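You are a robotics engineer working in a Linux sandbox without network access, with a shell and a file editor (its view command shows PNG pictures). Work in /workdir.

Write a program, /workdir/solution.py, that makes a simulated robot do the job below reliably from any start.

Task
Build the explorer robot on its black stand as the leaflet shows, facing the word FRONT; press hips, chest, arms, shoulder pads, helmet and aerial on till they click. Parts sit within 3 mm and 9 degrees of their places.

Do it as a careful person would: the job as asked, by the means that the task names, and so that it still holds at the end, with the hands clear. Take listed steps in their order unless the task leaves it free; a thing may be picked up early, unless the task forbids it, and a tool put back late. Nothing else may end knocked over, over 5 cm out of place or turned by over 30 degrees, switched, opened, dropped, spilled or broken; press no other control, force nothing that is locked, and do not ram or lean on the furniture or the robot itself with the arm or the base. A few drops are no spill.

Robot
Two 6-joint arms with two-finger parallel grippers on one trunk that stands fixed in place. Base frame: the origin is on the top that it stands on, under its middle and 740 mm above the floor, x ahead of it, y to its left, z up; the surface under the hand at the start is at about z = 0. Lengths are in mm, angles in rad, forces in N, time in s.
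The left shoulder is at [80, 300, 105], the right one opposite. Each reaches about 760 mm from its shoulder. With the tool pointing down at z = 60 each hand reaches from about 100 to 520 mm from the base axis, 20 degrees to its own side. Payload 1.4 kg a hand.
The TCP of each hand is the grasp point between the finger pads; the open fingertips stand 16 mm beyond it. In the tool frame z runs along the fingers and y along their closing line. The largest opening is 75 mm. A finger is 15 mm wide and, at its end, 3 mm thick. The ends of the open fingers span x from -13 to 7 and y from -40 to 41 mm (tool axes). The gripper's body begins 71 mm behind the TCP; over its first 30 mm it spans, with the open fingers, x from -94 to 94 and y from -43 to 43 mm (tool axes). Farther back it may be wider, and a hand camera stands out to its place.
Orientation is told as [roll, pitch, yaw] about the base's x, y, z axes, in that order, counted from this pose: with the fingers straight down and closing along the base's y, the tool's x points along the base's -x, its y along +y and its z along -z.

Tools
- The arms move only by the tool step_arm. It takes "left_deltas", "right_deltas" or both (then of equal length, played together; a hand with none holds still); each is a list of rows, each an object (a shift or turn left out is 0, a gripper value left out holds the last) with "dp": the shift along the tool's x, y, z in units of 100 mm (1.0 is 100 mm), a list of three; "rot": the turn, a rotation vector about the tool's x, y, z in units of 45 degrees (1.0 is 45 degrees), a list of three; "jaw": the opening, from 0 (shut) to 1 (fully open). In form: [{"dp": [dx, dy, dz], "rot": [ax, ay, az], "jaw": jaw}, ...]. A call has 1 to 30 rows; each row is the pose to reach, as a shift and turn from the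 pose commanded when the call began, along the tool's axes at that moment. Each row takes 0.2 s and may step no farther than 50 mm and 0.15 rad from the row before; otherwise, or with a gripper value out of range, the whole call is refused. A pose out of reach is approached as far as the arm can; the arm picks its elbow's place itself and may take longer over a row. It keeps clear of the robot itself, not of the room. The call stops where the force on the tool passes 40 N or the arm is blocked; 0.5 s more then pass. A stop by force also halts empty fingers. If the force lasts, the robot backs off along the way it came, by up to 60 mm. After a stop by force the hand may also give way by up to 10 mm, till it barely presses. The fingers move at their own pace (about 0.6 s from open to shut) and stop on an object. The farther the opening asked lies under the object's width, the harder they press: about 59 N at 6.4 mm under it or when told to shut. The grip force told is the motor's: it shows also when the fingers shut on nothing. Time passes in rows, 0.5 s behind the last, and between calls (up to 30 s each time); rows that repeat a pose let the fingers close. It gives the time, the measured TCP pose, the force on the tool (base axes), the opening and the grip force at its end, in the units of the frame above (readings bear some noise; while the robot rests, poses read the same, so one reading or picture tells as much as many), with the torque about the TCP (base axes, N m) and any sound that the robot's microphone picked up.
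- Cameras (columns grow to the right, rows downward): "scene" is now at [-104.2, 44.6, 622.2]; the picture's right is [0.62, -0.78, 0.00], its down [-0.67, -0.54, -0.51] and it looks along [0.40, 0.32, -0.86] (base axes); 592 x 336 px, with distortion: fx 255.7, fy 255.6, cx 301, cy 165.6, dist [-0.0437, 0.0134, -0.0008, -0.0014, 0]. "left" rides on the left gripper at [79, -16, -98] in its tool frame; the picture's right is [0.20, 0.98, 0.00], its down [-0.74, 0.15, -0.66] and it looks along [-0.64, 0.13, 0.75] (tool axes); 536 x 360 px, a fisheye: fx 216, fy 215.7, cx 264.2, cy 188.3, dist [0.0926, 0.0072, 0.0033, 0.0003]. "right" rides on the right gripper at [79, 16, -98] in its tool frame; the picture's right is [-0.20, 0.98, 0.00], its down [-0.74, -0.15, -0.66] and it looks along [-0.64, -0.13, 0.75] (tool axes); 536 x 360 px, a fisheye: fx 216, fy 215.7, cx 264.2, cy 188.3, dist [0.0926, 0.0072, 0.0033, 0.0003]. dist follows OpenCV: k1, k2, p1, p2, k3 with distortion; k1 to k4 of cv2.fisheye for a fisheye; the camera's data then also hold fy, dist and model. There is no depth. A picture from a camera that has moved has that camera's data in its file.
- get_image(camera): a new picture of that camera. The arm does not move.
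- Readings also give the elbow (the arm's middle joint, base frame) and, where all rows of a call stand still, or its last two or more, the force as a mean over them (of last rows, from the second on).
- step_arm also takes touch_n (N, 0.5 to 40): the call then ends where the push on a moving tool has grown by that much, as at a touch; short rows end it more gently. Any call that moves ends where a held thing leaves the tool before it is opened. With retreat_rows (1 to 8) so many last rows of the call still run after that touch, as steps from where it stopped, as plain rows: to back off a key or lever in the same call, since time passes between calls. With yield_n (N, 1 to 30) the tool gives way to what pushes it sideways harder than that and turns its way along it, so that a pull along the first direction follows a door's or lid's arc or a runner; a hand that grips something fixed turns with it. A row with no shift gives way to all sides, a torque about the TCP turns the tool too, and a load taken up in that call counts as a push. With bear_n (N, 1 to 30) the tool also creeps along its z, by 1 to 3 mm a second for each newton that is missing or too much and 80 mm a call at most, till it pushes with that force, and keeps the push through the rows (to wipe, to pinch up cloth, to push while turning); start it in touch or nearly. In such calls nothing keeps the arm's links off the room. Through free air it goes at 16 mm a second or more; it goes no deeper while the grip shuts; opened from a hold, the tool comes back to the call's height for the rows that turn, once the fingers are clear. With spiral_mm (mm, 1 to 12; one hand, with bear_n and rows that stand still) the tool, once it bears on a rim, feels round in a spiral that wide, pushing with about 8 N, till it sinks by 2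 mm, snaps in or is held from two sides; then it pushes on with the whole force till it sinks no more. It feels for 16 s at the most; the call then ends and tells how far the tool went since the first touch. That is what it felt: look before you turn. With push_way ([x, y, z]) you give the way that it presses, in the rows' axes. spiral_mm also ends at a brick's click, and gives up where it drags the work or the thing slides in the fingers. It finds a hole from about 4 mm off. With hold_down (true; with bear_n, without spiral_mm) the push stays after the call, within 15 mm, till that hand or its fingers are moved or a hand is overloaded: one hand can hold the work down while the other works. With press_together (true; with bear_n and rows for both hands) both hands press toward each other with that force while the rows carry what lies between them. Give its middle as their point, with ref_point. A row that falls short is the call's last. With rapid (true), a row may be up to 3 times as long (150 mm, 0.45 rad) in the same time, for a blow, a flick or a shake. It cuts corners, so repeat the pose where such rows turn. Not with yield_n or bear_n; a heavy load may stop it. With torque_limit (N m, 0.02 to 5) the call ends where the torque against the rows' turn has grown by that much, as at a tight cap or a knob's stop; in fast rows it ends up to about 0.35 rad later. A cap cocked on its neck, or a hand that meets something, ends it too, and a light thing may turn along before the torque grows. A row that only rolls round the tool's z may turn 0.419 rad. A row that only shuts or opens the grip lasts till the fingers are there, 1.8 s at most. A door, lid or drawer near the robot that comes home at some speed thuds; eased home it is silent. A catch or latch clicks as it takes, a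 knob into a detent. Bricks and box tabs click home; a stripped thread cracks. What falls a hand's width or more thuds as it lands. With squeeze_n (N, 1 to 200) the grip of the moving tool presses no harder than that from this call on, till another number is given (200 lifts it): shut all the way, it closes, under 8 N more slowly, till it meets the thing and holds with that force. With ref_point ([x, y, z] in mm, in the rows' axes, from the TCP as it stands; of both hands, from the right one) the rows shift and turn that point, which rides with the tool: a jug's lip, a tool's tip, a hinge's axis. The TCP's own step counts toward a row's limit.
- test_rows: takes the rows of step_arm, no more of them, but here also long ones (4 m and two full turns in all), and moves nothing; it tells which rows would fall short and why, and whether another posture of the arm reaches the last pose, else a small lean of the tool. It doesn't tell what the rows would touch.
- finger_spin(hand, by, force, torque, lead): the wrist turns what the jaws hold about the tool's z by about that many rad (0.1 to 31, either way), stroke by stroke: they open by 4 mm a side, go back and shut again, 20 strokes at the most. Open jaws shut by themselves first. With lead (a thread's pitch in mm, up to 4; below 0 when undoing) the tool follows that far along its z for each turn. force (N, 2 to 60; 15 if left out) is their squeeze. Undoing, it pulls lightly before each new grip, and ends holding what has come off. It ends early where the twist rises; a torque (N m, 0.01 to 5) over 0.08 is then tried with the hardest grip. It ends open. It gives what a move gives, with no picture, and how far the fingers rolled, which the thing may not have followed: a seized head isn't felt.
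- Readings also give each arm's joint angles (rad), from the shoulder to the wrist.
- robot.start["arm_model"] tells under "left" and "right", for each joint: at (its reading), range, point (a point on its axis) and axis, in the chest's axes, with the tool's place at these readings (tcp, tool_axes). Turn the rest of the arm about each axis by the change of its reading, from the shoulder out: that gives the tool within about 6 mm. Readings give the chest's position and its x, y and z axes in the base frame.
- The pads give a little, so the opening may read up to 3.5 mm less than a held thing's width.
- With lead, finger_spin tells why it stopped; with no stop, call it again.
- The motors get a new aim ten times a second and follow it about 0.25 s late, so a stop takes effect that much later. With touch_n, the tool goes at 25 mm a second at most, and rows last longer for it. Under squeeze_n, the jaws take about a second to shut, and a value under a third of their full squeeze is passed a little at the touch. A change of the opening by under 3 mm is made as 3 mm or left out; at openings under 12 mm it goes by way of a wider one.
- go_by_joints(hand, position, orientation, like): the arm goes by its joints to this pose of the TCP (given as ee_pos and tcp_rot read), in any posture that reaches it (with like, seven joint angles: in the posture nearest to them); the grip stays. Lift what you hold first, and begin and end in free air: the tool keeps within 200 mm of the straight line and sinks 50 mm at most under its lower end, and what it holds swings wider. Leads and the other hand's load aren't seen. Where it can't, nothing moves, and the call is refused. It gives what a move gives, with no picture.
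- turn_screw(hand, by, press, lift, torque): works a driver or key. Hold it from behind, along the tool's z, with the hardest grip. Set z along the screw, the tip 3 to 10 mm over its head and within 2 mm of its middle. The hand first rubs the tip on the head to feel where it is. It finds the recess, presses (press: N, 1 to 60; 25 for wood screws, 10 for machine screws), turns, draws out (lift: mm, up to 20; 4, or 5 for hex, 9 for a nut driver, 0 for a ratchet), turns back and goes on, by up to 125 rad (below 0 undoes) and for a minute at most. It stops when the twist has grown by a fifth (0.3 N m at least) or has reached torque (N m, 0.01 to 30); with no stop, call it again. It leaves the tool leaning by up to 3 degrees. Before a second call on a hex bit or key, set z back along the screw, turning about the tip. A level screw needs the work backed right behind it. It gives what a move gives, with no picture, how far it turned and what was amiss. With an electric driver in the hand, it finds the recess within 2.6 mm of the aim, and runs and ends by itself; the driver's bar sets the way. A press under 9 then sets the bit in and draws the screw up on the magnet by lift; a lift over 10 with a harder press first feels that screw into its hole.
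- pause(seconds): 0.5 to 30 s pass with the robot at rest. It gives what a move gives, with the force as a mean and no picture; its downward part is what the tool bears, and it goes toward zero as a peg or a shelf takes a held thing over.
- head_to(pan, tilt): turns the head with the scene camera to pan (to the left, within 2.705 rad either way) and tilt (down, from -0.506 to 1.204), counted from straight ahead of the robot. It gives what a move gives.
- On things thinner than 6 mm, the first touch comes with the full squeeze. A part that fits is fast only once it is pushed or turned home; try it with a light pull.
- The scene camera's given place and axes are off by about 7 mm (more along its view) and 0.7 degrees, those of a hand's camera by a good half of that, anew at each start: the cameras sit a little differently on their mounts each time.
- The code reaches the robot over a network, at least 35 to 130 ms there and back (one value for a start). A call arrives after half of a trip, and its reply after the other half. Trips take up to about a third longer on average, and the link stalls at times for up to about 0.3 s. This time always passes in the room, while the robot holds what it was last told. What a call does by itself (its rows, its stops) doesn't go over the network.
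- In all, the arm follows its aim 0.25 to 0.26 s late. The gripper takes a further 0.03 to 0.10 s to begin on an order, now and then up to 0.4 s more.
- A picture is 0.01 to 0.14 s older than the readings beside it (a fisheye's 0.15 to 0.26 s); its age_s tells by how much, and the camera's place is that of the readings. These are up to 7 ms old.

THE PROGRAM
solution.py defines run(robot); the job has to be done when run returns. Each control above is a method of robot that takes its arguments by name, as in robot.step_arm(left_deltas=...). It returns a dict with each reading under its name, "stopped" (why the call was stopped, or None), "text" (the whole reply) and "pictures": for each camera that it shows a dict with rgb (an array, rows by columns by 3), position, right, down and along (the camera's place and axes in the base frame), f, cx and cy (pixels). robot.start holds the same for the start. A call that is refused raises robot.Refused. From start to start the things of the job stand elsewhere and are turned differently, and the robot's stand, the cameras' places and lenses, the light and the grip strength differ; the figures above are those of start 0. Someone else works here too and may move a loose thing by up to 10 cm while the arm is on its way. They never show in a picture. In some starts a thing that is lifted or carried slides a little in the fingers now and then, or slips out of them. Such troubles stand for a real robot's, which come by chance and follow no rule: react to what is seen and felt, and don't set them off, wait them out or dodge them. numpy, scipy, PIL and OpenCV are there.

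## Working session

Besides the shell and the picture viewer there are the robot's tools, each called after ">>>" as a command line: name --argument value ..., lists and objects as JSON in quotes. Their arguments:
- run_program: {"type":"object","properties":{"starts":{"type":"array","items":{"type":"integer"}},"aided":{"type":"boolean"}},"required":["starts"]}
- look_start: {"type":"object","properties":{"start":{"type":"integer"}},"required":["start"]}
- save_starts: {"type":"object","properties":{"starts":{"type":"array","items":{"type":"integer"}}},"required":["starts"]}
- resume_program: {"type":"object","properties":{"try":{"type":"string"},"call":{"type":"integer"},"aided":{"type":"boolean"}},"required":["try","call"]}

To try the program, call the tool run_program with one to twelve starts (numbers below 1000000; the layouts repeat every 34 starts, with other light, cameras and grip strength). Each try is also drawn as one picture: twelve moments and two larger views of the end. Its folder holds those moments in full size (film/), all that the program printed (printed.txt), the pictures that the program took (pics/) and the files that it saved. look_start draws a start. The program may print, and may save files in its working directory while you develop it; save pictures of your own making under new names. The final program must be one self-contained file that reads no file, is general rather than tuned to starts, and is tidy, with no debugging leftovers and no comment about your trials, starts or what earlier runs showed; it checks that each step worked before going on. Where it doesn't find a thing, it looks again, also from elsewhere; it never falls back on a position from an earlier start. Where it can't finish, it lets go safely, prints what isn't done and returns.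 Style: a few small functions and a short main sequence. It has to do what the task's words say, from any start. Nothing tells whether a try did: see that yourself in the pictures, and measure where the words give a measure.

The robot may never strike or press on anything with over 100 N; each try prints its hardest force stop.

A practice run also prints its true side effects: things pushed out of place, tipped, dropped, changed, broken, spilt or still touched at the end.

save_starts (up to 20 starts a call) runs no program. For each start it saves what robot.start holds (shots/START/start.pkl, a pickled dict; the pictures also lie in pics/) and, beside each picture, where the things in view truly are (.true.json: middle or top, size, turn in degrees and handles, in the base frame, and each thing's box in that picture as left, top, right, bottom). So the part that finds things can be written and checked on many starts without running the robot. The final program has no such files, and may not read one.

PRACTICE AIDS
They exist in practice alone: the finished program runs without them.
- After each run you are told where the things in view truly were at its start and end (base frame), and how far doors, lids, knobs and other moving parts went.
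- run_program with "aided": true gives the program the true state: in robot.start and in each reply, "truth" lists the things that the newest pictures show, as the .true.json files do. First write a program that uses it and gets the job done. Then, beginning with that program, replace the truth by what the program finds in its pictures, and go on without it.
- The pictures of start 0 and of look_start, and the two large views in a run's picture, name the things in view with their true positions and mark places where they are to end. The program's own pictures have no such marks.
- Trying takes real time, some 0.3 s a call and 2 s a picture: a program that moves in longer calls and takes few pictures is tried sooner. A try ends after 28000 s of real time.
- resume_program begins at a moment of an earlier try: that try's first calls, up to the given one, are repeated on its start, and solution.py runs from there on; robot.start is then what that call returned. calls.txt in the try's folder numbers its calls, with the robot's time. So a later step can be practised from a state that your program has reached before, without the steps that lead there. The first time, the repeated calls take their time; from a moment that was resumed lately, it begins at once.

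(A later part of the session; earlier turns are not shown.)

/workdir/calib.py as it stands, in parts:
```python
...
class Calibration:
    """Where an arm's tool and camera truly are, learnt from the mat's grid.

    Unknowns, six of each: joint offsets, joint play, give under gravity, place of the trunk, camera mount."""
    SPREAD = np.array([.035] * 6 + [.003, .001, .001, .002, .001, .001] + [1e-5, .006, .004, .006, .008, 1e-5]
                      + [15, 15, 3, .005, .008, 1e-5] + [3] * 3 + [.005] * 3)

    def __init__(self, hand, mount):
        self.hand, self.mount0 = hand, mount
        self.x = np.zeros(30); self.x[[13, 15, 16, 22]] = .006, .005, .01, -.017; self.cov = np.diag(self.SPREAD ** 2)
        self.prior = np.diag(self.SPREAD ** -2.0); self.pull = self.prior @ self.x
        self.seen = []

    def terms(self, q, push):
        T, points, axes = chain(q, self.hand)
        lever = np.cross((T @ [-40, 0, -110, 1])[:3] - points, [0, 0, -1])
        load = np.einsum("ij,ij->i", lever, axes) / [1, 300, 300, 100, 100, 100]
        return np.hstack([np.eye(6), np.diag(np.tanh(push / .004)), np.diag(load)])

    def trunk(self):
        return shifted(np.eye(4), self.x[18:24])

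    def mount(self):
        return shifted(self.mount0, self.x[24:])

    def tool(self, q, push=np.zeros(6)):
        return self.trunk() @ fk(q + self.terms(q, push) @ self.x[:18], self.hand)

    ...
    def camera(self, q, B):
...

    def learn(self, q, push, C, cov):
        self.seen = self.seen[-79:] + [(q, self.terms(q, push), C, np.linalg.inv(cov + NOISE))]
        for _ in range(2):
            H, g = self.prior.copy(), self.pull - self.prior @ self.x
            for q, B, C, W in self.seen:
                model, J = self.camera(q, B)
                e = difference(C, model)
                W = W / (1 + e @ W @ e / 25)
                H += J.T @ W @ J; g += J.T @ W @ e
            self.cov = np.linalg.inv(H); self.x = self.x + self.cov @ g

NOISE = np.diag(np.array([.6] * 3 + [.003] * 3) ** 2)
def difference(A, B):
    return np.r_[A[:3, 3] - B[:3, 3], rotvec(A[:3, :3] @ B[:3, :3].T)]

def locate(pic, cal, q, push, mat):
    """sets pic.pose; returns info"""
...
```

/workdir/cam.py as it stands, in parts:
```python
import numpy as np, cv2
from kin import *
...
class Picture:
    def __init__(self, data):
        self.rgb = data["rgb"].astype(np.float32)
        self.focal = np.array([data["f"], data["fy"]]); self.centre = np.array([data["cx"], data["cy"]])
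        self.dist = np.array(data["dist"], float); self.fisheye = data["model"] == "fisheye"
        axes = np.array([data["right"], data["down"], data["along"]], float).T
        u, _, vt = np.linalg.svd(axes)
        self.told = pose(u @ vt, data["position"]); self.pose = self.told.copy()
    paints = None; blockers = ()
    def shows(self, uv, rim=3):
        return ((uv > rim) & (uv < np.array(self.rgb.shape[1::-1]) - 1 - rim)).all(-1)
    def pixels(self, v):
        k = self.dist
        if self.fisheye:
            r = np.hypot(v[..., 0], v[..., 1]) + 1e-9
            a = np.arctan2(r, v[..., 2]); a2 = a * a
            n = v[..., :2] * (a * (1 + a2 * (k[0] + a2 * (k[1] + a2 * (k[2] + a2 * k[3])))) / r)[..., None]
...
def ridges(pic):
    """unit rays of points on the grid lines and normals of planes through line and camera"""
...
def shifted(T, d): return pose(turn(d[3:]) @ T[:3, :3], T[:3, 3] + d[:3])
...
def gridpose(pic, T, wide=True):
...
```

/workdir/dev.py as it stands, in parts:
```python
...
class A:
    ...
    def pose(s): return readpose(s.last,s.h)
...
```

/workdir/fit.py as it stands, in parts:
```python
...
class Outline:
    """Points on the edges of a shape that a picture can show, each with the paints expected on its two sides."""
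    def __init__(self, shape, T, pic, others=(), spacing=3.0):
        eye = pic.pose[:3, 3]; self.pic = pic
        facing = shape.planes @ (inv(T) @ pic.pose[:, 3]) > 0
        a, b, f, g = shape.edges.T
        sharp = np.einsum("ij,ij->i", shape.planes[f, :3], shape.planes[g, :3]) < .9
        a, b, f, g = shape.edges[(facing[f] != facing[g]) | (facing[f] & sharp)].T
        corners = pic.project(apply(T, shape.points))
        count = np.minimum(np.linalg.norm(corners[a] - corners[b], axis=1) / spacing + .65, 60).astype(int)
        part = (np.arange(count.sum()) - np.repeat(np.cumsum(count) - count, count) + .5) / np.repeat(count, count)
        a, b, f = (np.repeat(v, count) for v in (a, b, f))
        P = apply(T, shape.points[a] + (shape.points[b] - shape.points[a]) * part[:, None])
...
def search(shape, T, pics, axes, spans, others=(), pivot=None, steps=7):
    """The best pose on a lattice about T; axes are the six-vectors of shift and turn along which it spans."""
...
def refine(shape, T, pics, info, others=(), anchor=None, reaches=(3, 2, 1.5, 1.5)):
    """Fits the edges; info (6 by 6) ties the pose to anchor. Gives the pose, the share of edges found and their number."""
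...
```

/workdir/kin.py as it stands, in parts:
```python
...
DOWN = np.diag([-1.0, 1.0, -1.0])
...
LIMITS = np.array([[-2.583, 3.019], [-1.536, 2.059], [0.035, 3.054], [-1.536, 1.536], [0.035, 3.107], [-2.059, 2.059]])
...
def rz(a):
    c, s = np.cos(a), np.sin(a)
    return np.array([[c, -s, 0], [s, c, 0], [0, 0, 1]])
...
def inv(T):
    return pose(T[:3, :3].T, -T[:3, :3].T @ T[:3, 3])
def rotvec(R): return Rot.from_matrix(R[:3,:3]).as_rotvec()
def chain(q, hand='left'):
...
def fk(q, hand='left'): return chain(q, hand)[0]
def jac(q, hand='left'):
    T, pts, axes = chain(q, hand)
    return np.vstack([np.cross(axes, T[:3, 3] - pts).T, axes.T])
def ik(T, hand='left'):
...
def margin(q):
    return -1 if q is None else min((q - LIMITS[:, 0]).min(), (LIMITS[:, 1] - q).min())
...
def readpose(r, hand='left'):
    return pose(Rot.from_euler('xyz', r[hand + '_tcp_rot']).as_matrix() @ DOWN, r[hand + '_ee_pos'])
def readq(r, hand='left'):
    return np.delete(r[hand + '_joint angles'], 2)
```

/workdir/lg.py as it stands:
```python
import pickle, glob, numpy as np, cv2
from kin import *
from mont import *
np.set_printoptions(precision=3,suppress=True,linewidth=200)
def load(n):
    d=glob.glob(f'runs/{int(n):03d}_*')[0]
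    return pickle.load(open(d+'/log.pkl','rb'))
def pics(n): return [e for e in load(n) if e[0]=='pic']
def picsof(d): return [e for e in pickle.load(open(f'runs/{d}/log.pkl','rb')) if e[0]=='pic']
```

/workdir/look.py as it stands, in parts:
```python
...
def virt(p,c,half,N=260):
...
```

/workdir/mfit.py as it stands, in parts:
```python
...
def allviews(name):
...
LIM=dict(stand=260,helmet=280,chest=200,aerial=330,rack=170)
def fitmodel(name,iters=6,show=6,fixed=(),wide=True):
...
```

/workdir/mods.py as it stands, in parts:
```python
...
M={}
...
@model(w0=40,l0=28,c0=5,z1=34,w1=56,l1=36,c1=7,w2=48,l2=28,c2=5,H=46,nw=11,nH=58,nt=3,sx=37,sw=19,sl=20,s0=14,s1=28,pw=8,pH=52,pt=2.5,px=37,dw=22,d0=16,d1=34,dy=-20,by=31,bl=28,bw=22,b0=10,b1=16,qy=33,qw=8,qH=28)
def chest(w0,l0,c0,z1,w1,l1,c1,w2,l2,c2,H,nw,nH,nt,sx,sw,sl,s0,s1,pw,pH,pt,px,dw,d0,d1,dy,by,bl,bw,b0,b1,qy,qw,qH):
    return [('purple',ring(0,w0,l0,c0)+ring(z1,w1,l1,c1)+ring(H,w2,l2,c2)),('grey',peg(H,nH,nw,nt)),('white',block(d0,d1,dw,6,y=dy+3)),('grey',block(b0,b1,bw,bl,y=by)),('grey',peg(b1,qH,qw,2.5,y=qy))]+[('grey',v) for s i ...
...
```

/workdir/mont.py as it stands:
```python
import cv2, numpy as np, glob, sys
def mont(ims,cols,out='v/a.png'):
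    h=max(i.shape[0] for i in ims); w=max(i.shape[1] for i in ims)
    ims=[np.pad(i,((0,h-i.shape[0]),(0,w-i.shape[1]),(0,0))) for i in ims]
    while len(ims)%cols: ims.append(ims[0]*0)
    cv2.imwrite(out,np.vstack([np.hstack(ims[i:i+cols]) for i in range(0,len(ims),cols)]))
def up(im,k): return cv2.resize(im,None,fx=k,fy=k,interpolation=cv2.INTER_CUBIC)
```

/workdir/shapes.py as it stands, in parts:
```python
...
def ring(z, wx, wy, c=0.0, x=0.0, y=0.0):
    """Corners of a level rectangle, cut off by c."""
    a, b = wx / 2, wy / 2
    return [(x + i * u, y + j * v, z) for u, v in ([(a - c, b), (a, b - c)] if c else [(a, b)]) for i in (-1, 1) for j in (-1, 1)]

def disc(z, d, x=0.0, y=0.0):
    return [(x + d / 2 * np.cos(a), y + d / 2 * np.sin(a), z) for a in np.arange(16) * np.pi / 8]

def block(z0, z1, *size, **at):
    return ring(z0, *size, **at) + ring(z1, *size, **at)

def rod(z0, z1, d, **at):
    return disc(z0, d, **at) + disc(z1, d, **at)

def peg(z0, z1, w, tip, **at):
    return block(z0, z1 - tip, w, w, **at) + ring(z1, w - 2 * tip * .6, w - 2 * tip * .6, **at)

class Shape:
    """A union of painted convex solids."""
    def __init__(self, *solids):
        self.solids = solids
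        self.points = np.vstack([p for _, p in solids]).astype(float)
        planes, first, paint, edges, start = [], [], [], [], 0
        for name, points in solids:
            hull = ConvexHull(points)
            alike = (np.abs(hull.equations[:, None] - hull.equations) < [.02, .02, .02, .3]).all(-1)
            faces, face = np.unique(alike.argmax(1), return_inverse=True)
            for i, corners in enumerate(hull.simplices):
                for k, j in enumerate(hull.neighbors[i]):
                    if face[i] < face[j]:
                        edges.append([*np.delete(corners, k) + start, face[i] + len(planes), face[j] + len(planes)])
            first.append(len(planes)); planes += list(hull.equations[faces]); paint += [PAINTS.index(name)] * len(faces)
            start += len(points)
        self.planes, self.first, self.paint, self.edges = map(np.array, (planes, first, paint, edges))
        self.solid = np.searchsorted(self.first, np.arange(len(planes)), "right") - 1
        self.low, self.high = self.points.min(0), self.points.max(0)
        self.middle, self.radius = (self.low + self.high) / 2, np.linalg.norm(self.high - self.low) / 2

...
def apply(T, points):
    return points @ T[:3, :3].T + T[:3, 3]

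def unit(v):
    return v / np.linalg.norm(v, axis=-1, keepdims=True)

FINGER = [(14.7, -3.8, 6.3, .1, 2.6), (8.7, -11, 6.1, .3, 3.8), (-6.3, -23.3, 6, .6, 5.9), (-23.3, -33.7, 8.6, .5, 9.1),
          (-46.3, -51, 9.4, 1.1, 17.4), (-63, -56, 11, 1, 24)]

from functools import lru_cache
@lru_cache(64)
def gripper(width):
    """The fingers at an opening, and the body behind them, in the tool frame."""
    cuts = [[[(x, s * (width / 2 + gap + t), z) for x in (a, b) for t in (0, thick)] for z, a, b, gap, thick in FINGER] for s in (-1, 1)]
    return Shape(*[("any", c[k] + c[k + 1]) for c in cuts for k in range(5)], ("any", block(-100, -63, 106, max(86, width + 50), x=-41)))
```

```bash
cd /workdir; cat > t9.py <<'E'
from lg import *
from calib import *
for n in (0,2):
    D=pickle.load(open(f'runs/013_start{n}/D.pkl','rb'))
    q=np.array([d[0] for d in D]); s=np.array([d[1] for d in D]); a,a2,b,b2=(np.array([d[k] for d in D])*1000 for k in (2,3,4,5))
    lag=-(a2-b2)*s/2; bias=(a2+b2)/2
    print('lag',lag.mean(0).round(1),lag.std(0).round(1),'bias',bias.mean(0).round(1),bias.std(0).round(1),'creep',((a2-a)*s).mean(0).round(1),(a2-a).std(0).round(1))
    c=Calibration('left',np.eye(4)); L=np.array([np.diag(c.terms(x,x*0)[:,12:]) for x in q])
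    for j in range(1,5):
        A=np.c_[np.ones(len(q)),L[:,j]]; print(j,'bias',np.linalg.lstsq(A,bias[:,j],rcond=None)[0],np.std(bias[:,j]-A@np.linalg.lstsq(A,bias[:,j],rcond=None)[0]).round(1),'lag',np.linalg.lstsq(np.abs(A),lag[:,j],rcond=None)[0],L[:,j].min().round(2),L[:,j].max().round(2))
from scipy.optimize import least_squares
for d in ('012_start0','012_start2'):
    out,cal,mat=pickle.load(open(f'posed_{d}.pkl','rb')); P=picsof(d)
    X=[(ik(readpose(e[5])),readq(e[5]),ik(o[1].told@inv(cal.mount0)),ik(e[4]),o[1].pose) for e,o in zip(P,out) if o[2]]
    X=[x for x in X if x[2] is not None]
    print(d,'pose-joints',(np.std([x[0]-x[1] for x in X],0)*1000).round(1),np.mean([x[0]-x[1] for x in X],0)*1000,'mad told-joints',(np.median([np.abs(x[2]-x[1]) for x in X],0)*1480).round(1))
    print(np.std([difference(fk(x[0]),fk(x[1])) for x in X],0)*[1,1,1,1000,1000,1000],np.std([difference(fk(x[0]),fk(x[2])) for x in X],0)*[1,1,1,1000,1000,1000])
    for name,f in (('pose',lambda x:x[0]),('joints',lambda x:x[1]),('told',lambda x:x[2]),('mean',lambda x:(x[0]+x[1]+x[2])/3)):
        c=Calibration('left',cal.mount0); c.x=cal.x.copy()
        for x in X[-79:]: c.seen.append((f(x),c.terms(f(x),x[3]-f(x)),x[4],np.linalg.inv(NOISE)))
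        c.learn(f(X[0]),X[0][3]-f(X[0]),X[0][4],NOISE)
        print(name,(np.median([np.abs(difference(C,c.camera(q,B)[0])) for q,B,C,W in c.seen],0)*1.48*[1,1,1,1000,1000,1000]).round(2))
E
python t9.py
```

```text
lag [ 2.4 11.9 11.3 13.8 10.4 10.1] [1.5 5.6 2.2 2.8 2.8 2.1] bias [ 0.6  2.7  0.7  1.2  0.9 -0.6] [1.2 1.8 2.2 2.9 2.3 1.8] creep [-0.1  0.6  0.5  1.   0.6 -0. ] [0.4 1.  1.1 1.7 1.3 1. ]
1 bias [2.609 0.096] 1.8 lag [-2.578 16.224] 0.5 1.54
2 bias [0.176 0.517] 2.2 lag [13.879 -2.45 ] 0.9 1.19
3 bias [-0.213  1.969] 2.8 lag [13.284  0.752] 0.35 1.07
4 bias [0.967 7.145] 1.6 lag [10.563 -0.917] -0.37 0.33
lag [ 2.7 12.5 12.1 12.4  9.1  8.6] [2.3 5.5 2.8 2.  2.5 1.7] bias [-0.1  2.5  0.7  1.4  0.1 -0.3] [1.9 2.6 2.  2.5 2.3 1.9] creep [-0.   0.8  0.5  1.   0.7  0.1] [0.5 2.2 1.1 2.6 1.2 1.3]
1 bias [-0.583  3.492] 2.4 lag [-1.401 15.59 ] 0.5 1.54
2 bias [-4.669  5.126] 2.0 lag [6.467 5.403] 0.9 1.19
3 bias [-3.023  6.162] 2.1 lag [14.361 -2.727] 0.35 1.07
4 bias [0.128 4.634] 2.1 lag [8.431 3.644] -0.37 0.33
012_start0 pose-joints [0.9 1.  1.2 1.3 1.  1.1] [ 0.197 -0.098  0.114 -0.269  0.136  0.053] mad told-joints [4.3 6.2 5.8 3.4 2.  3.3]
[0.245 0.284 0.346 0.944 1.122 0.994] [0.489 0.466 0.229 0.6   0.602 0.633]
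pose [0.4  0.32 0.38 1.98 1.52 1.6 ]
joints [0.47 0.39 0.32 1.86 1.61 1.69]
told [0.38 0.29 0.35 1.95 1.23 1.59]
mean [0.39 0.32 0.3  1.91 1.28 1.3 ]
012_start2 pose-joints [0.7 1.2 1.8 1.5 1.1 1.1] [ 0.002 -0.057  0.175 -0.221 -0.088 -0.035] mad told-joints [2.7 3.4 3.5 2.3 1.1 3.1]
[0.246 0.258 0.284 0.94  1.101 0.989] [0.399 0.496 0.147 0.58  0.62  0.768]
pose [0.34 0.31 0.31 1.73 1.81 1.36]
joints [0.43 0.33 0.32 1.81 1.77 1.73]
told [0.32 0.29 0.34 1.31 1.75 1.3 ]
mean [0.33 0.24 0.29 1.44 1.75 1.19]
```

```bash
cd /workdir; rm m_chest.pkl; sed -i 's/^@model(w0=40,l0=28,c0=5,z1=34.*/@model(w0=44,l0=30,c0=4,z1=25,w1=58,l1=36,c1=5,w2=56,l2=30,c2=5,H=46,nw=9.6,nH=58,nt=2.4,sx=37,sw=19,sl=20,s0=14,s1=30,pw=7.4,pH=53,pt=2.4,px=38.5,dw=24,d0=20,d1=36,dy=-21,by=30,bl=27,bw=24,b0=11.5,b1=15.5,qy=32.3,qw=7.4,qH=27)/' mods.py; python - <<'E' | sed 's/np.float64//g'
from mfit import *
LIM['chest']=230
fitmodel('chest',10,6,fixed=('pt','nt'),wide=False)
par,Ts=pickle.load(open('m_chest.pkl','rb')); sh=Shape(*M['chest'][0](**par)); V=allviews('chest'); L=[(T,p) for T,v in zip(Ts,V) for p in v[2]]
L.sort(key=lambda a:-len(Outline(sh,*a).uv)); ims=[]
for T,p in L[:6:2]:
    im,pr=virt(p,apply(T,sh.middle),50,520); im=np.clip(255*(im/170.)**.8,0,255).astype(np.uint8)
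    for u in pr(Outline(sh,T,p,(),4).points): cv2.circle(im,(int(u[0]*8),int(u[1]*8)),8,(0,255,255),-1,cv2.LINE_AA,3)
    ims.append(im)
mont(ims,3)
q=ik(pose(tool(-45,30),[299.4,234.2,14.2])); J=jac(q)
tau=J[:3].T@np.array([-11.84,6.67,31.86])/1000+J[3:].T@[.11,.19,-.03]; print(tau,-tau/np.array([8,56,53,-122,19,2])*1000)
E
```

```text
chest size [92.3 64.8 58. ] q 0.49 w0=45.4,l0=29.7,c0=4.1,z1=25.5,w1=59.6,l1=37.8,c1=5.0,w2=56.0,l2=30.1,c2=5.1,H=45.9,nw=9.6,nH=58.0,sx=36.7,sw=18.9,sl=19.9,s0=14.0,s1=29.7,pw=7.0,pH=53.5,px=38.9,dw=23.6,d0=20.1,d1=35.4,dy=-21.1,by=30.2?,bl=27.1?,bw=23.9?,b0=11.6,b1=15.6,qy=32.3,qw=7.1,qH=26.9
   off [([0.3, 0.1], (0.2)), ([0.4, 0.3], (-0.1))]
[-0.788 -5.864 -4.72   1.013 -0.068  0.163] [ 98.466 104.723  89.064   8.303   3.588 -81.578]
```

View /workdir/v/a.png

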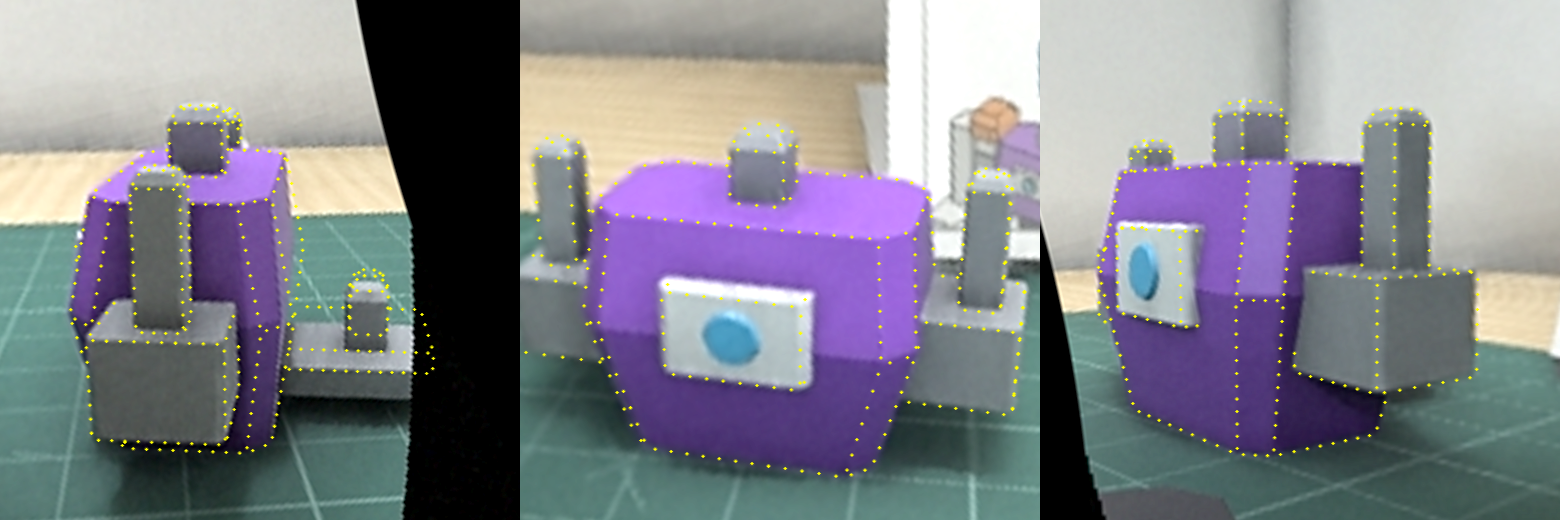

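```bash
cd /workdir; rm m_chest.pkl; sed -i 's/by=30,bl=27,bw=24,b0=11.5,b1=15.5,qy=32.3,qw=7.4,qH=27)/by=30,bl=27,bw=24,b0=6,b1=12,qy=32.3,qw=7.2,qH=24)/; s/w0=44,l0=30,c0=4,z1=25,w1=58,l1=36/w0=45.5,l0=30,c0=4,z1=26,w1=60,l1=38/' mods.py; python - <<'E' | sed 's/np.float64//g'
from mfit import *
LIM['chest']=230
fitmodel('chest',10,6,fixed=('pt','nt'),wide=False)
par,Ts=pickle.load(open('m_chest.pkl','rb')); sh=Shape(*M['chest'][0](**par)); V=allviews('chest'); L=[(T,p) for T,v in zip(Ts,V) for p in v[2]]
L.sort(key=lambda a:-(apply(inv(a[0]),Outline(sh,*a).points)[:,1]>22).sum()); ims=[]
for T,p in L[:4]:
    im,pr=virt(p,apply(T,np.array([0,30,15.])),25,380); im=np.clip(255*(im/170.)**.8,0,255).astype(np.uint8)
    for u in pr(Outline(sh,T,p,(),3).points): cv2.circle(im,(int(u[0]*8),int(u[1]*8)),8,(0,255,255),-1,cv2.LINE_AA,3)
    ims.append(im)
mont(ims,4)
E
```

```text
chest size [92.2 65.1 58. ] q 0.51 w0=45.5,l0=29.8,c0=4.2,z1=26.0,w1=59.8,l1=37.9,c1=5.1,w2=56.0,l2=30.0,c2=5.1,H=45.9,nw=9.6,nH=58.0,sx=36.6,sw=18.9,sl=19.8,s0=14.0,s1=29.6,pw=7.0,pH=53.5,px=38.9,dw=23.5,d0=20.1,d1=35.4,dy=-21.1,by=30.1?,bl=27.7?,bw=24.3?,b0=6.3,b1=11.9,qy=32.3,qw=7.2,qH=24.7
   off [([0.4, 0.0], (0.2)), ([0.5, 0.2], (-0.1))]
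```

View /workdir/v/a.png

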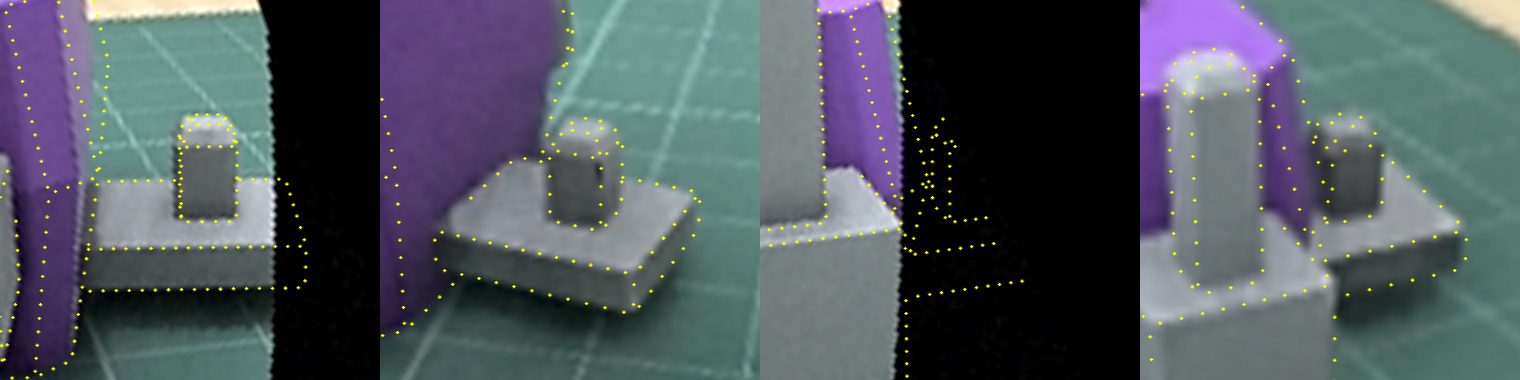

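```bash
cd /workdir; rm m_chest.pkl; sed -i 's/z1=26,w1=60,l1=38/z1=26,y1=-1.5,w1=60,l1=35/; s/^def chest(w0,l0,c0,z1,/def chest(w0,l0,c0,z1,y1,/; s/ring(z1,w1,l1,c1)+ring(H,w2,l2,c2)),(.grey.,peg(H,nH/ring(z1,w1,l1,c1,y=y1)+ring(H,w2,l2,c2)),("grey",peg(H,nH/' mods.py; python - <<'E' | sed 's/np.float64//g'
from mfit import *
LIM['chest']=230
fitmodel('chest',10,6,fixed=('pt','nt'),wide=False)
E
cat > parts.py <<'E'
from fit import *

X, Y = np.eye(3)[:2]
SLANT = [unit(X + Y), unit(X - Y)]

class Kind:
    """A sort of part: its shape, and where it can be gripped as (point, closing axis, width, drawback)."""

    def __init__(self, name, solids, grips=(), turns=1):
        self.name, self.shape, self.grips, self.turns = name, Shape(*solids), grips, turns

def socket(z, width):
    return "hole", block(z, z + .05, width, width)

def bore(z, width, **at):
    return "hole", rod(z, z + .05, width, **at)

def arm_kind(name, s):
    x = s * 18.2
    return Kind(name, [("white", block(63, 75, 17, 16.6, x=s * .5)), ("white", block(18, 75, 18, 18, 1.4, x=x)),
                       ("white", block(0, 18, 20, 45, 3.3, x=x, y=-11.5)), ("grey", block(0, 22, 20, 20, 2.6, x=x, y=-44)),
                       socket(75, 7.9), bore(22, 8.6, x=x, y=-44)],
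                [((s * 6, 0, 68), Y, 18, 0), ((x, 0, 62), Y, 18, 1), ((s * 9.6, 0, 69), X, 35, 1), ((x, 0, 40), Y, 18, 4)])

BOOT = Kind("boot", [("purple", block(0, 8.8, 28, 44, 3, y=-4) + ring(16, 24, 26, 2.5, y=1)),
                     ("grey", block(0, 4.8, 22, 9.3, 2, y=-29.4) + ring(8.8, 22, 3.2, 1.5, y=-27.8)), socket(16, 10.3)],
            [((0, 0, 7), X, 28, 0)])
KNEE = [(s * w / 2, y, z) for z, w, out in ((24, 9, -15), (33, 17.5, -20.6), (43.6, 12.4, -15.7)) for y in (out, -11.5) for s in (-1, 1)]
SHIN = Kind("shin", [("white", ring(0, 28, 29, 4) + ring(15.5, 28, 31, 4, y=1) + ring(44, 22.3, 23.4, 3.2)), ("purple", KNEE), socket(44, 10.3)],
            [((0, 0, 14), X, 28, 0)])
THIGH = Kind("thigh", [("grey", ring(0, 22, 22, 4) + ring(18, 26, 26, 4) + ring(36, 22, 22, 4)), socket(36, 10.3)],
             [((0, 0, 18), X, 26, 0), ((0, 0, 18), Y, 26, 0)], 4)
HIPS = Kind("hips", [("white", block(0, 12, 68, 28, 4) + ring(20, 58.5, 26.4, 4)), ("white", peg(20, 50, 11.6, 2.5)),
                     ("orange", block(2, 16.5, 15.6, 6, y=-14.6))],
            [((0, -1.8, 10), Y, 31.6, 0), ((0, 0, 33), X, 11.6, 1), ((0, 0, 33), Y, 11.6, 1)])
WAIST = Kind("waist", [("black", ring(0, 30, 22, 4) + ring(8, 34, 26, 4) + ring(16, 30, 22, 4)), socket(16, 12.3)],
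             [((0, 0, 8), X, 34, 0), ((0, 0, 8), Y, 26, 0)], 2)
CHEST = Kind("chest", [("purple", ring(0, 45.5, 30, 4) + ring(26, 60, 35, 5, y=-1.5) + ring(46, 56, 30, 5)), ("grey", peg(46, 58, 9.6, 2.4)),
                       ("white", block(20, 35.5, 23.5, 6, y=-18.1)), ("grey", block(6, 12, 24, 28, y=30)), ("grey", peg(12, 24.5, 7.2, 2.5, y=32.3))]
             + [("grey", solid) for s in (-1, 1) for solid in (block(14, 30, 19, 20, x=s * 36.8), peg(30, 53.7, 7.1, 2.4, x=s * 39))],
             [((0, -2.5, 30), Y, 37, 0), ((0, 0, 53), X, 9.6, 3), ((0, 0, 53), Y, 9.6, 3), ((38, 0, 24), Y, 20, 6), ((-38, 0, 24), Y, 20, 6)])
RIGHT_ARM, LEFT_ARM = arm_kind("right arm", -1), arm_kind("left arm", 1)
PAD = Kind("shoulder pad", [("orange", block(0, 10, 20, 28, 3) + ring(16, 14.3, 18.5, 3))], [((0, 0, 7), X, 20, 0), ((0, 0, 7), Y, 28, 0)], 2)
BACKPACK = Kind("backpack", [("grey", block(0, 22, 59, 24, 4)), bore(22, 16.8, x=18), bore(22, 16.8, x=-18)],
                [((0, 0, 14), X, 59, 0), ((0, 0, 14), Y, 24, 0)], 2)
TANK = Kind("tank", [("blue", disc(0, 13.5) + rod(1.3, 36.2, 16) + disc(42.2, 9.2)), ("grey", rod(42.2, 46, 5))], [((0, 0, 32), X, 16, 0)], 24)
HELMET = Kind("helmet", [("white", ring(0, 24.3, 24.3, 4.3) + block(8, 23, 32, 30, 4.7) + ring(30, 22.4, 22.4, 4.4)), ("white", peg(30, 38.4, 6.1, 2)),
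                         ("blue", block(11.2, 20, 22, 5, y=-14.6))],
              [((0, 0, 15), X, 32, 0), ((0, -1, 15), Y, 32, 0)] + [((0, 0, 15), axis, 37.2, 4) for axis in SLANT])
RODS = [[(s * x, y, z) for x, z in ((8.2, 7.6), (5.6, 10), (23.9, 24.8), (21.3, 27.4)) for y in (-2.1, 2.1)] for s in (-1, 1)]
AERIAL = Kind("aerial", [("orange", block(0, 13.6, 16, 16, 2))] + [("orange", solid) for solid in RODS],
              [((0, 0, 8), Y, 16, 0), ((17, 0, 20), Y, 4.2, 8), ((-17, 0, 20), Y, 4.2, 8)], 2)
FLAG = Kind("flag", [("grey", rod(0, 88, 8)), ("green", [(x, y, z) for y in (-.5, .5) for x, z in ((4, 63), (4, 86), (32, 74.5))])],
            [((0, 0, 48), rz(a) @ X, 8, 0) for a in np.radians(range(0, 180, 15))])
LANTERN = Kind("lantern", [("black", rod(0, 26.7, 7.8)), ("yellow", rod(26.7, 44, 14)), ("yellow", disc(44, 14) + rod(52.4, 57, 22))],
               [((0, 0, 36), X, 14, 1), ((0, 0, 55), X, 22, 0)], 24)
STAND = Kind("stand", [("black", ring(0, 132, 96, 17, y=-4) + ring(16, 124.4, 88.4, 15, y=-4))] + [("grey", peg(16, 124.2, 9.5, 3, x=x)) for x in (-21, 21)])
RACK = Kind("rack", [("black", block(0, 20, 28, 96, 3)), bore(20, 9.4, y=32), bore(20, 9.4, y=-32)], turns=2)

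# The leaflet's steps: the part's kind, the step that carries it (None: the stand), its seat on that,
# how far above the seat it begins to engage, and whether it clicks.
STEPS = [(BOOT, None, (-21, 0, 16), 108, False), (BOOT, None, (21, 0, 16), 108, False),
         (SHIN, None, (-21, 0, 32), 92, False), (SHIN, None, (21, 0, 32), 92, False),
         (THIGH, None, (-21, 0, 76), 48, False), (THIGH, None, (21, 0, 76), 48, False),
         (HIPS, None, (0, 0, 112), 12, True), (WAIST, 6, (0, 0, 20), 30, False), (CHEST, 6, (0, 0, 36), 14, True),
         (RIGHT_ARM, 8, (-39, 0, -33), 23.7, True), (LEFT_ARM, 8, (39, 0, -33), 23.7, True),
         (PAD, 8, (-39, 0, 42), 11.7, True), (PAD, 8, (39, 0, 42), 11.7, True),
         (BACKPACK, 8, (0, 32.3, 12), 12.5, False), (TANK, 13, (-18, 0, 8), 14, False), (TANK, 13, (18, 0, 8), 14, False),
         (HELMET, 8, (0, 0, 46), 12, True), (AERIAL, 16, (0, 0, 30), 8.4, True),
         (FLAG, 9, (-18.2, -44, 6), 16, False), (LANTERN, 10, (18.2, -44, 6), 16, False)]
E
python -c "
import time;t=time.time()
from parts import *
print(time.time()-t)
import timeit
q=np.array([0.1,.5,1.2,.6,1.5,.2]);T=fk(q)
print(timeit.timeit(lambda:fk(q),number=1000),timeit.timeit(lambda:ik(T),number=1000))"
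```

```text
chest size [92.1 65.1 58. ] q 0.52 w0=45.6,l0=29.9,c0=4.2,z1=26.0,y1=-1.1,w1=59.9,l1=35.7,c1=5.1,w2=56.1,l2=30.1,c2=5.0,H=45.9,nw=9.6,nH=58.0,sx=36.6,sw=18.9,sl=19.8,s0=13.9,s1=29.6,pw=7.0,pH=53.4,px=38.9,dw=23.6,d0=20.1,d1=35.4,dy=-21.1,by=29.9,bl=28.2,bw=24.3?,b0=6.2,b1=11.9,qy=32.3,qw=7.1,qH=24.7
   off [([0.4, 0.0], (0.1)), ([0.5, 0.2], (-0.1))]
0.6081085205078125
0.06891845199970703 0.05629585699989548
```

```bash
cd /workdir; sed -i 's/ring(26, 60, 35, 5, y=-1.5)/ring(26, 60, 36, 5, y=-1)/; s/((0, -2.5, 30), Y, 37, 0)/((0, -2, 30), Y, 38, 0)/' parts.py
python - <<'E'
s=open('shapes.py').read()
s=s.replace("""        self.middle, self.radius""","""        ends = self.points[self.edges[:, :2]]
        dots = np.vstack([np.linspace(a, b, int(np.linalg.norm(b - a) / 7) + 2) for a, b in ends])
        self.dots = dots[np.unique(np.rint(dots / 3), axis=0, return_index=True)[1]]
        self.middle, self.radius""")
a=s.index("from functools")
s=s[:a]+'''from functools import lru_cache

def finger_solids(width, count):
    cuts = [[[(x, s * (width / 2 + gap + t), z) for x in (a, b) for t in (0, thick)] for z, a, b, gap, thick in FINGER] for s in (-1, 1)]
    return [("any", c[k] + c[k + 1]) for c in cuts for k in range(count)]

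@lru_cache(100)
def gripper(width):
    """The fingers at an opening, and the body behind them, in the tool frame."""
    return Shape(*finger_solids(width, 5), ("any", block(-100, -63, 106, max(86, width + 50), x=-41)))

LENS = pose(np.array([[.203, -.738, -.643], [.979, .153, .133], [0, -.657, .754]]), (79, -16, -98))
WRIST = Shape(("any", apply(LENS, np.array(block(-24, 3, 24, 24)))), ("any", block(-135, -100, 76, 30, x=34, y=-16)),
              ("any", rod(-200, -100, 72, x=-44)))
'''
open('shapes.py','w').write(s)
E
cat > arm.py <<'E'
from parts import *

STIFFNESS = np.array([90, 90, 90, 10, 10, 10]) * 1e3
SAG = np.array([0, .0026, .0007, .0013, .0005, 0])
OPEN = 75.0
MAT_TOP = .3

def friction(q):
    """How far each joint trails its command."""
    reach = np.hypot(*((fk(q) @ [-40, 0, -110, 1])[:2] - [60, 300])) - 20
    return np.array([.003, max(reach * 5.2e-5 - .002, .005), .0118, .013, .01, .0095])

def lifted(T, height):
    return pose(p=(0, 0, height)) @ T

def between(A, B, step=8.0):
    """Poses on the straight way from A (left out) to B."""
    d = difference(B, A)
    n = int(max(np.linalg.norm(d[:3]) / step, np.linalg.norm(d[3:]) * 150 / step)) + 1
    return [shifted(A, d * k / n) for k in range(1, n + 1)]

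class Arm:
    """The left arm: moves in joint space with its friction allowed for, and knows from the mat where it truly is."""

    def __init__(self, robot):
        self.robot, self.mat, self.fix = robot, None, np.eye(4)
        self.read(robot.start)
        self.cal = Calibration("left", inv(readpose(robot.start)) @ Picture(robot.start["pictures"]["left"]).told)
        self.opening, self.side, self.heard = OPEN, np.zeros(6), ""
        self.take_over()

    def read(self, reply):
        self.reply, self.q, self.width = reply, ik(readpose(reply)), reply["left_width"]
        if self.q is None:
            self.q = readq(reply)

    def take_over(self):
        """Makes the present pose the commanded one, so that later rows count from a known pose."""
        self.aim = self.q.copy()
        T = fk(self.aim)
        self.read(self.robot.go_by_joints(hand="left", position=T[:3, 3].tolist(),
                                          orientation=Rot.from_matrix(T[:3, :3] @ DOWN).as_euler("xyz").tolist()))

    def send(self, aims, opening=None):
        """Commands joint angles, one row each. False if the robot cut the move short."""
        rows = [self.aim]
        for aim in aims:
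            aim, last = np.clip(aim, LIMITS[:, 0] + .003, LIMITS[:, 1] - .003), rows[-1]
            for n in range(1, 99):
                poses = [fk(last + (aim - last) * k / n) for k in range(n + 1)]
                steps = np.array([difference(a, b) for a, b in zip(poses, poses[1:])])
                if np.linalg.norm(steps[:, :3], axis=1).max() < 48 and np.linalg.norm(steps[:, 3:], axis=1).max() < .145:
                    break
            rows += [last + (aim - last) * k / n for k in range(1, n + 1)]
        self.opening = self.opening if opening is None else float(np.clip(opening, 0, OPEN))
        for first in range(1, len(rows), 30):
            part = rows[first:first + 30]
            deltas = [inv(fk(self.aim)) @ fk(q) for q in part]
            self.read(self.robot.step_arm(left_deltas=[
                {"dp": (D[:3, 3] / 100).tolist(), "rot": (rotvec(D) * 4 / np.pi).tolist(), "jaw": self.opening / OPEN} for D in deltas]))
            self.aim = part[-1]
            self.heard += self.reply["text"]
            if self.reply["stopped"] or "reach" in self.reply["text"]:
                print("move cut short:", self.reply["stopped"], [l for l in self.reply["text"].split("\n") if "reach" in l])
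                self.take_over()
                return False
        return True

    def follow(self, path, opening=None, rest=1):
        """Runs through joint angles, each command ahead of its joint by the friction."""
        aims, last = [], self.q
        for q in path:
            self.side = np.clip(self.side + (q - last) / .002, -1, 1)
            aims.append(q + self.side * friction(q) - SAG); last = q
        return self.send(aims + aims[-1:] * rest, opening)

    def tool(self, q=None):
        return self.fix @ self.cal.tool(self.q if q is None else q, self.side * .01)

    def joints(self, T):
        return self.cal.joints(inv(self.fix) @ T, self.side * .01)

    def slide(self, T, step=8.0, **how):
        """Moves the tool straight to T."""
        path = [self.joints(U) for U in between(self.tool(), T, step)]
        return all(margin(q) > 0 for q in path) and self.follow(path, **how)

    def settle(self, T, point, way, tolerance=.45):
        """Brings a point of the tool to where the pose T puts it, except along the shoulder's arc.

        Every joint arrives in the direction given by way, and is then left inside its friction, so that it stays."""
        self.side = way.astype(float)
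        goal = self.joints(T)
        band = friction(goal)
        lead = way * np.array([.005, .008, .008, .01, .01, .01])
        target, busy = goal - SAG + way * band, np.ones(6, bool)
        for _ in range(6):
            hold = self.q + .4 * way * band
            self.send([np.where(busy, aim, hold) for aim in [target - 2 * way * band - lead] * 2 + [target - lead * k for k in (1.2, .5, 0, 0)]])
            d = self.correction(T, point)
            busy[:] = False
            busy[:3] = np.abs(d) * self.levers(point) > [tolerance, 3, tolerance]
            if not busy.any():
                break
            target[:3] = np.where(busy[:3], self.q[:3] + d + .5 * (self.aim - self.q + way * band - SAG)[:3] * 1, 0)
        return np.abs(d) * self.levers(point)

    def point_jacobian(self, point):
        T, points, axes = chain(self.q)
        return np.cross(axes, apply(T, point) - points).T

    def correction(self, T, point):
        """Turns of the three big joints that would bring the point to its place."""
        return np.linalg.solve(self.point_jacobian(point)[:, :3], apply(T, point) - apply(self.tool(), point))

    def levers(self, point):
        """Millimetres that the point moves per radian of each big joint, for the elbow across the shoulder's arc."""
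        a, b, c = self.point_jacobian(point).T[:3]
        return np.array([np.linalg.norm(a), np.linalg.norm(b), np.linalg.norm(np.cross(c, unit(b)))])

    def grip(self, opening):
        self.send([self.aim] * 2, opening)

    def look(self, data=None):
        """A picture whose pose is taken from the mat's grid where that shows, which also improves the calibration."""
        pic = Picture(data or self.robot.get_image(camera="left")["pictures"]["left"])
        push = self.side * .01
        if self.mat is None:
            self.mat = find_mat(pic, self.cal.camera(self.q, self.cal.terms(self.q, push))[0])
        pic.info = locate(pic, self.cal, self.q, push, self.mat)
        pic.tool = pic.pose @ inv(self.cal.mount())
        self.fix = pic.tool @ inv(self.cal.tool(self.q, push))
        pic.width, pic.blockers = self.width, [(gripper(round(self.width) + 1), pic.tool)]
        return pic

    def fit_fingers(self, pics):
        """Finds where the camera truly sits on the hand from the fingers in its pictures."""
        views = []
        for pic in pics:
            view = copy.copy(pic); view.pose, view.blockers, view.paints = self.cal.mount0, (), None
            view.own = Shape(*finger_solids(max(pic.width, .1), 4)); views.append(view)
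        T = np.eye(4)
        for span in (12, 4):
            T = search(views[0].own, T, views, np.eye(6)[:3], [span] * 3)
        T, share, _ = refine(views[0].own, T, views, np.diag([.01] * 3 + [3e5] * 3))
        self.cal.pin_mount(inv(T) @ self.cal.mount0)
        return share
E
python - <<'E'
s=open('fit.py').read()
s=s.replace("        eye = pic.pose[:3, 3]; self.pic = pic\n","        eye = pic.pose[:3, 3]; self.pic = pic; shape = pic.own or shape\n")
open('fit.py','w').write(s)
s=open('cam.py').read()
s=s.replace("paints = None; blockers = ()","paints = own = None; blockers = ()").replace("import numpy as np, cv2","import numpy as np, cv2, copy")
open('cam.py','w').write(s)
s=open('calib.py').read()
s=s.replace("    def learn(self","""    def pin_mount(self, mount):
        \"\"\"Takes in where the camera sees the point between the fingers.\"\"\"
        A = np.zeros((3, 30)); A[:, 24:27] = np.eye(3); A[:, 27:] = np.cross(self.mount0[:3, 3], np.eye(3)).T
        self.prior += A.T @ A / .15 ** 2; self.pull += A.T @ A[:, 24:] @ difference(mount, self.mount0) / .15 ** 2
        self.solve()

    def learn(self""").replace("""np.linalg.inv(cov + NOISE))]
""","""np.linalg.inv(cov + NOISE))]
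        self.solve()

    def solve(self):
""").replace("[3] * 3 + [.005] * 3","[4] * 3 + [.005] * 3")
s+='''
def find_mat(pic, C):
    """A frame on the mat's grid, fixed so that the camera of this picture stands where it is thought to."""
    r, m, w, uv = ridges(pic)
    lines = np.cross(m @ C[:3, :3].T, [0, 0, 1])
    frame = pose(rz(np.angle(np.minimum(w, .015) @ np.exp(4j * np.arctan2(lines[:, 1], lines[:, 0]))) / 4), (0, 0, .3))
    guess = inv(frame) @ C
    T = gridpose(pic, guess)[0]
    return frame @ pose(p=[*(guess - T)[:2, 3], 0])
'''
open('calib.py','w').write(s)
E
cat > plan.py <<'E'
from arm import *

class Thing:
    def __init__(self, kind, T):
        self.kind, self.shape, self.pose = kind, kind.shape, T

BODY = Shape(("any", rod(0, 150, 110, x=60, y=300)), ("any", rod(0, 600, 110, x=-10, y=0)))

def distance(a, A, b, B, far):
    """The gap between two shapes, told up to far."""
    if np.linalg.norm(apply(A, a.middle) - apply(B, b.middle)) > a.radius + b.radius + far:
        return far
    for one, T, two, U in ((a, A, b, B), (b, B, a, A)):
        dots = apply(inv(U) @ T, one.dots)
        dots = dots[((dots > two.low - far) & (dots < two.high + far)).all(1)]
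        if len(dots):
            far = min(far, two.gap(np.eye(4), dots).min())
    return far

def clearance(arm, q, width, obstacles, held=None, far=8.0, floor=0.0):
    """How near the arm at these joint angles, and what it holds (shape, pose in the tool), come to the table and the obstacles."""
    T = arm.tool(q)
    joints = apply(arm.cal.trunk(), chain(q)[1])
    links = np.vstack([np.linspace(joints[2], joints[3], 8), joints[4]])
    bodies = [(gripper(round(width)), T), (WRIST, T)] + ([(held[0], T @ held[1])] if held else [])
    gap = min(far, *[apply(U, shape.points)[:, 2].min() + floor for shape, U in bodies])
    for other, V in obstacles:
        if other is not BODY and np.linalg.norm(links - apply(V, other.middle), axis=1).min() < other.radius + 40 + far:
            gap = min(gap, other.gap(V, links).min() - 40)
        for shape, U in bodies:
            gap = min(gap, distance(shape, U, other, V, max(gap, 0)))
        if gap < 0:
            break
    return gap

def raised(q, height):
    """Joint angles with the tool brought up to a height, leaning as it must."""
    goal = np.r_[fk(q)[:2, 3], height]
    for _ in range(12 if height > fk(q)[2, 3] else 0):
        J, e = jac(q), goal - fk(q)[:3, 3]
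        free = np.diag(np.clip(np.minimum(q - LIMITS[:, 0], LIMITS[:, 1] - q) * 4 - .3, .01, 1))
        A = np.vstack([J[:3], J[3:] * 40]) @ free
        d = free @ np.linalg.solve(A.T @ A + 300 * np.eye(6), A.T @ np.r_[e * min(1, 40 / np.linalg.norm(e)), 0, 0, 0])
        q = np.clip(q + d, LIMITS[:, 0] + .05, LIMITS[:, 1] - .05)
    return q

def route(arm, goal, width, obstacles, held=None):
    """Corners of a free way in joint space from where the arm is to goal, or None."""
    ends = [(arm.tool(q), clearance(arm, q, width, obstacles, held, 20)) for q in (arm.q, goal)]

    def free(a, b):
        n = int(np.abs(b - a) @ [500, 500, 400, 250, 200, 120] / 25) + 1
        for k in np.random.default_rng(0).permutation(n) + .5:
            q = a + (b - a) * k / n
            need = min([20] + [gap - 3 + .15 * np.linalg.norm(difference(arm.tool(q), T) * [1, 1, 1, 100, 100, 100]) for T, gap in ends])
            if clearance(arm, q, width, obstacles, held, need + .1) < need:
                return False
        return True

    rng = np.random.default_rng(1)
    for attempt in range(60):
        height = (0, 90, 130, 180, 240, 300, 360)[attempt] if attempt < 7 else rng.uniform(100, 380)
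        way = [arm.q, raised(arm.q, height), raised(goal, height), goal]
        if attempt >= 7:
            via = (way[1] + way[2]) / 2 + rng.normal(0, .25, 6)
            way = [arm.q] + way[1:2] * rng.integers(2) + [np.clip(via, LIMITS[:, 0] + .1, LIMITS[:, 1] - .1)] + way[2:3] * rng.integers(2) + [goal]
        if all(free(a, b) for a, b in zip(way, way[1:])):
            for k in (len(way) - 2, 1):
                if 0 < k < len(way) - 1 and free(way[k - 1], way[k + 1]):
                    del way[k]
            return way[1:]

class Grasp:
    """The tool's pose in a part's frame."""

    def __init__(self, G, width, drawback, point):
        self.G, self.width, self.drawback, self.point = G, width, drawback, point

@lru_cache(None)
def grasps(kind):
    found = []
    for point, axis, width, drawback in kind.grips:
        for y in (axis, -axis):
            for lean in np.radians(range(0, 360, 5)):
                z = Rot.from_rotvec(y * lean).apply([0, 0, -1])
                for depth in (2, 7, 11):
                    G = pose(np.array([np.cross(y, z), y, z]).T, point - z * depth)
                    found.append(Grasp(G, width, drawback + (depth - 2) ** 2 / 20, point))
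    return found

def variants(kind, T):
    """Poses in which the part looks the same."""
    return [T @ pose(rz(2 * np.pi * k / kind.turns)) for k in range(kind.turns)]

def comfort(arm, T):
    """Joint angles for a tool pose and how awkward it is; None where it is not to be had."""
    if T[2, 2] > -.2 or T[2, 0] > .8:
        return None
    q = arm.joints(T)
    if margin(q) < .08 or q[2] < .4:
        return None
    lean = np.degrees(np.arctan2(-T[2, 0], -T[2, 2]))
    return q, ((lean - 30) / 20) ** 2 + 3 * max(0, 1 - margin(q) / .3) + 3 * max(0, 1 - (q[2] - .4) / .4)

def way_out(arm, T, width, obstacles, need, length=40):
    """A pose to which the open hand can draw back straight from T, or None."""
    back = -T[:3, 2]
    for way in (back, unit(back + [0, 0, 1]), np.array([0, 0, 1.]), unit(back * [1, 1, .2])):
        end = pose(p=way * length) @ T
        path = [arm.joints(U) for U in between(T, end, 14)]
        if all(margin(q) > .04 and q[2] > .33 and clearance(arm, q, width, obstacles, far=need + .1) > need for q in path):
            return end
E
```

```text
(no output)
```

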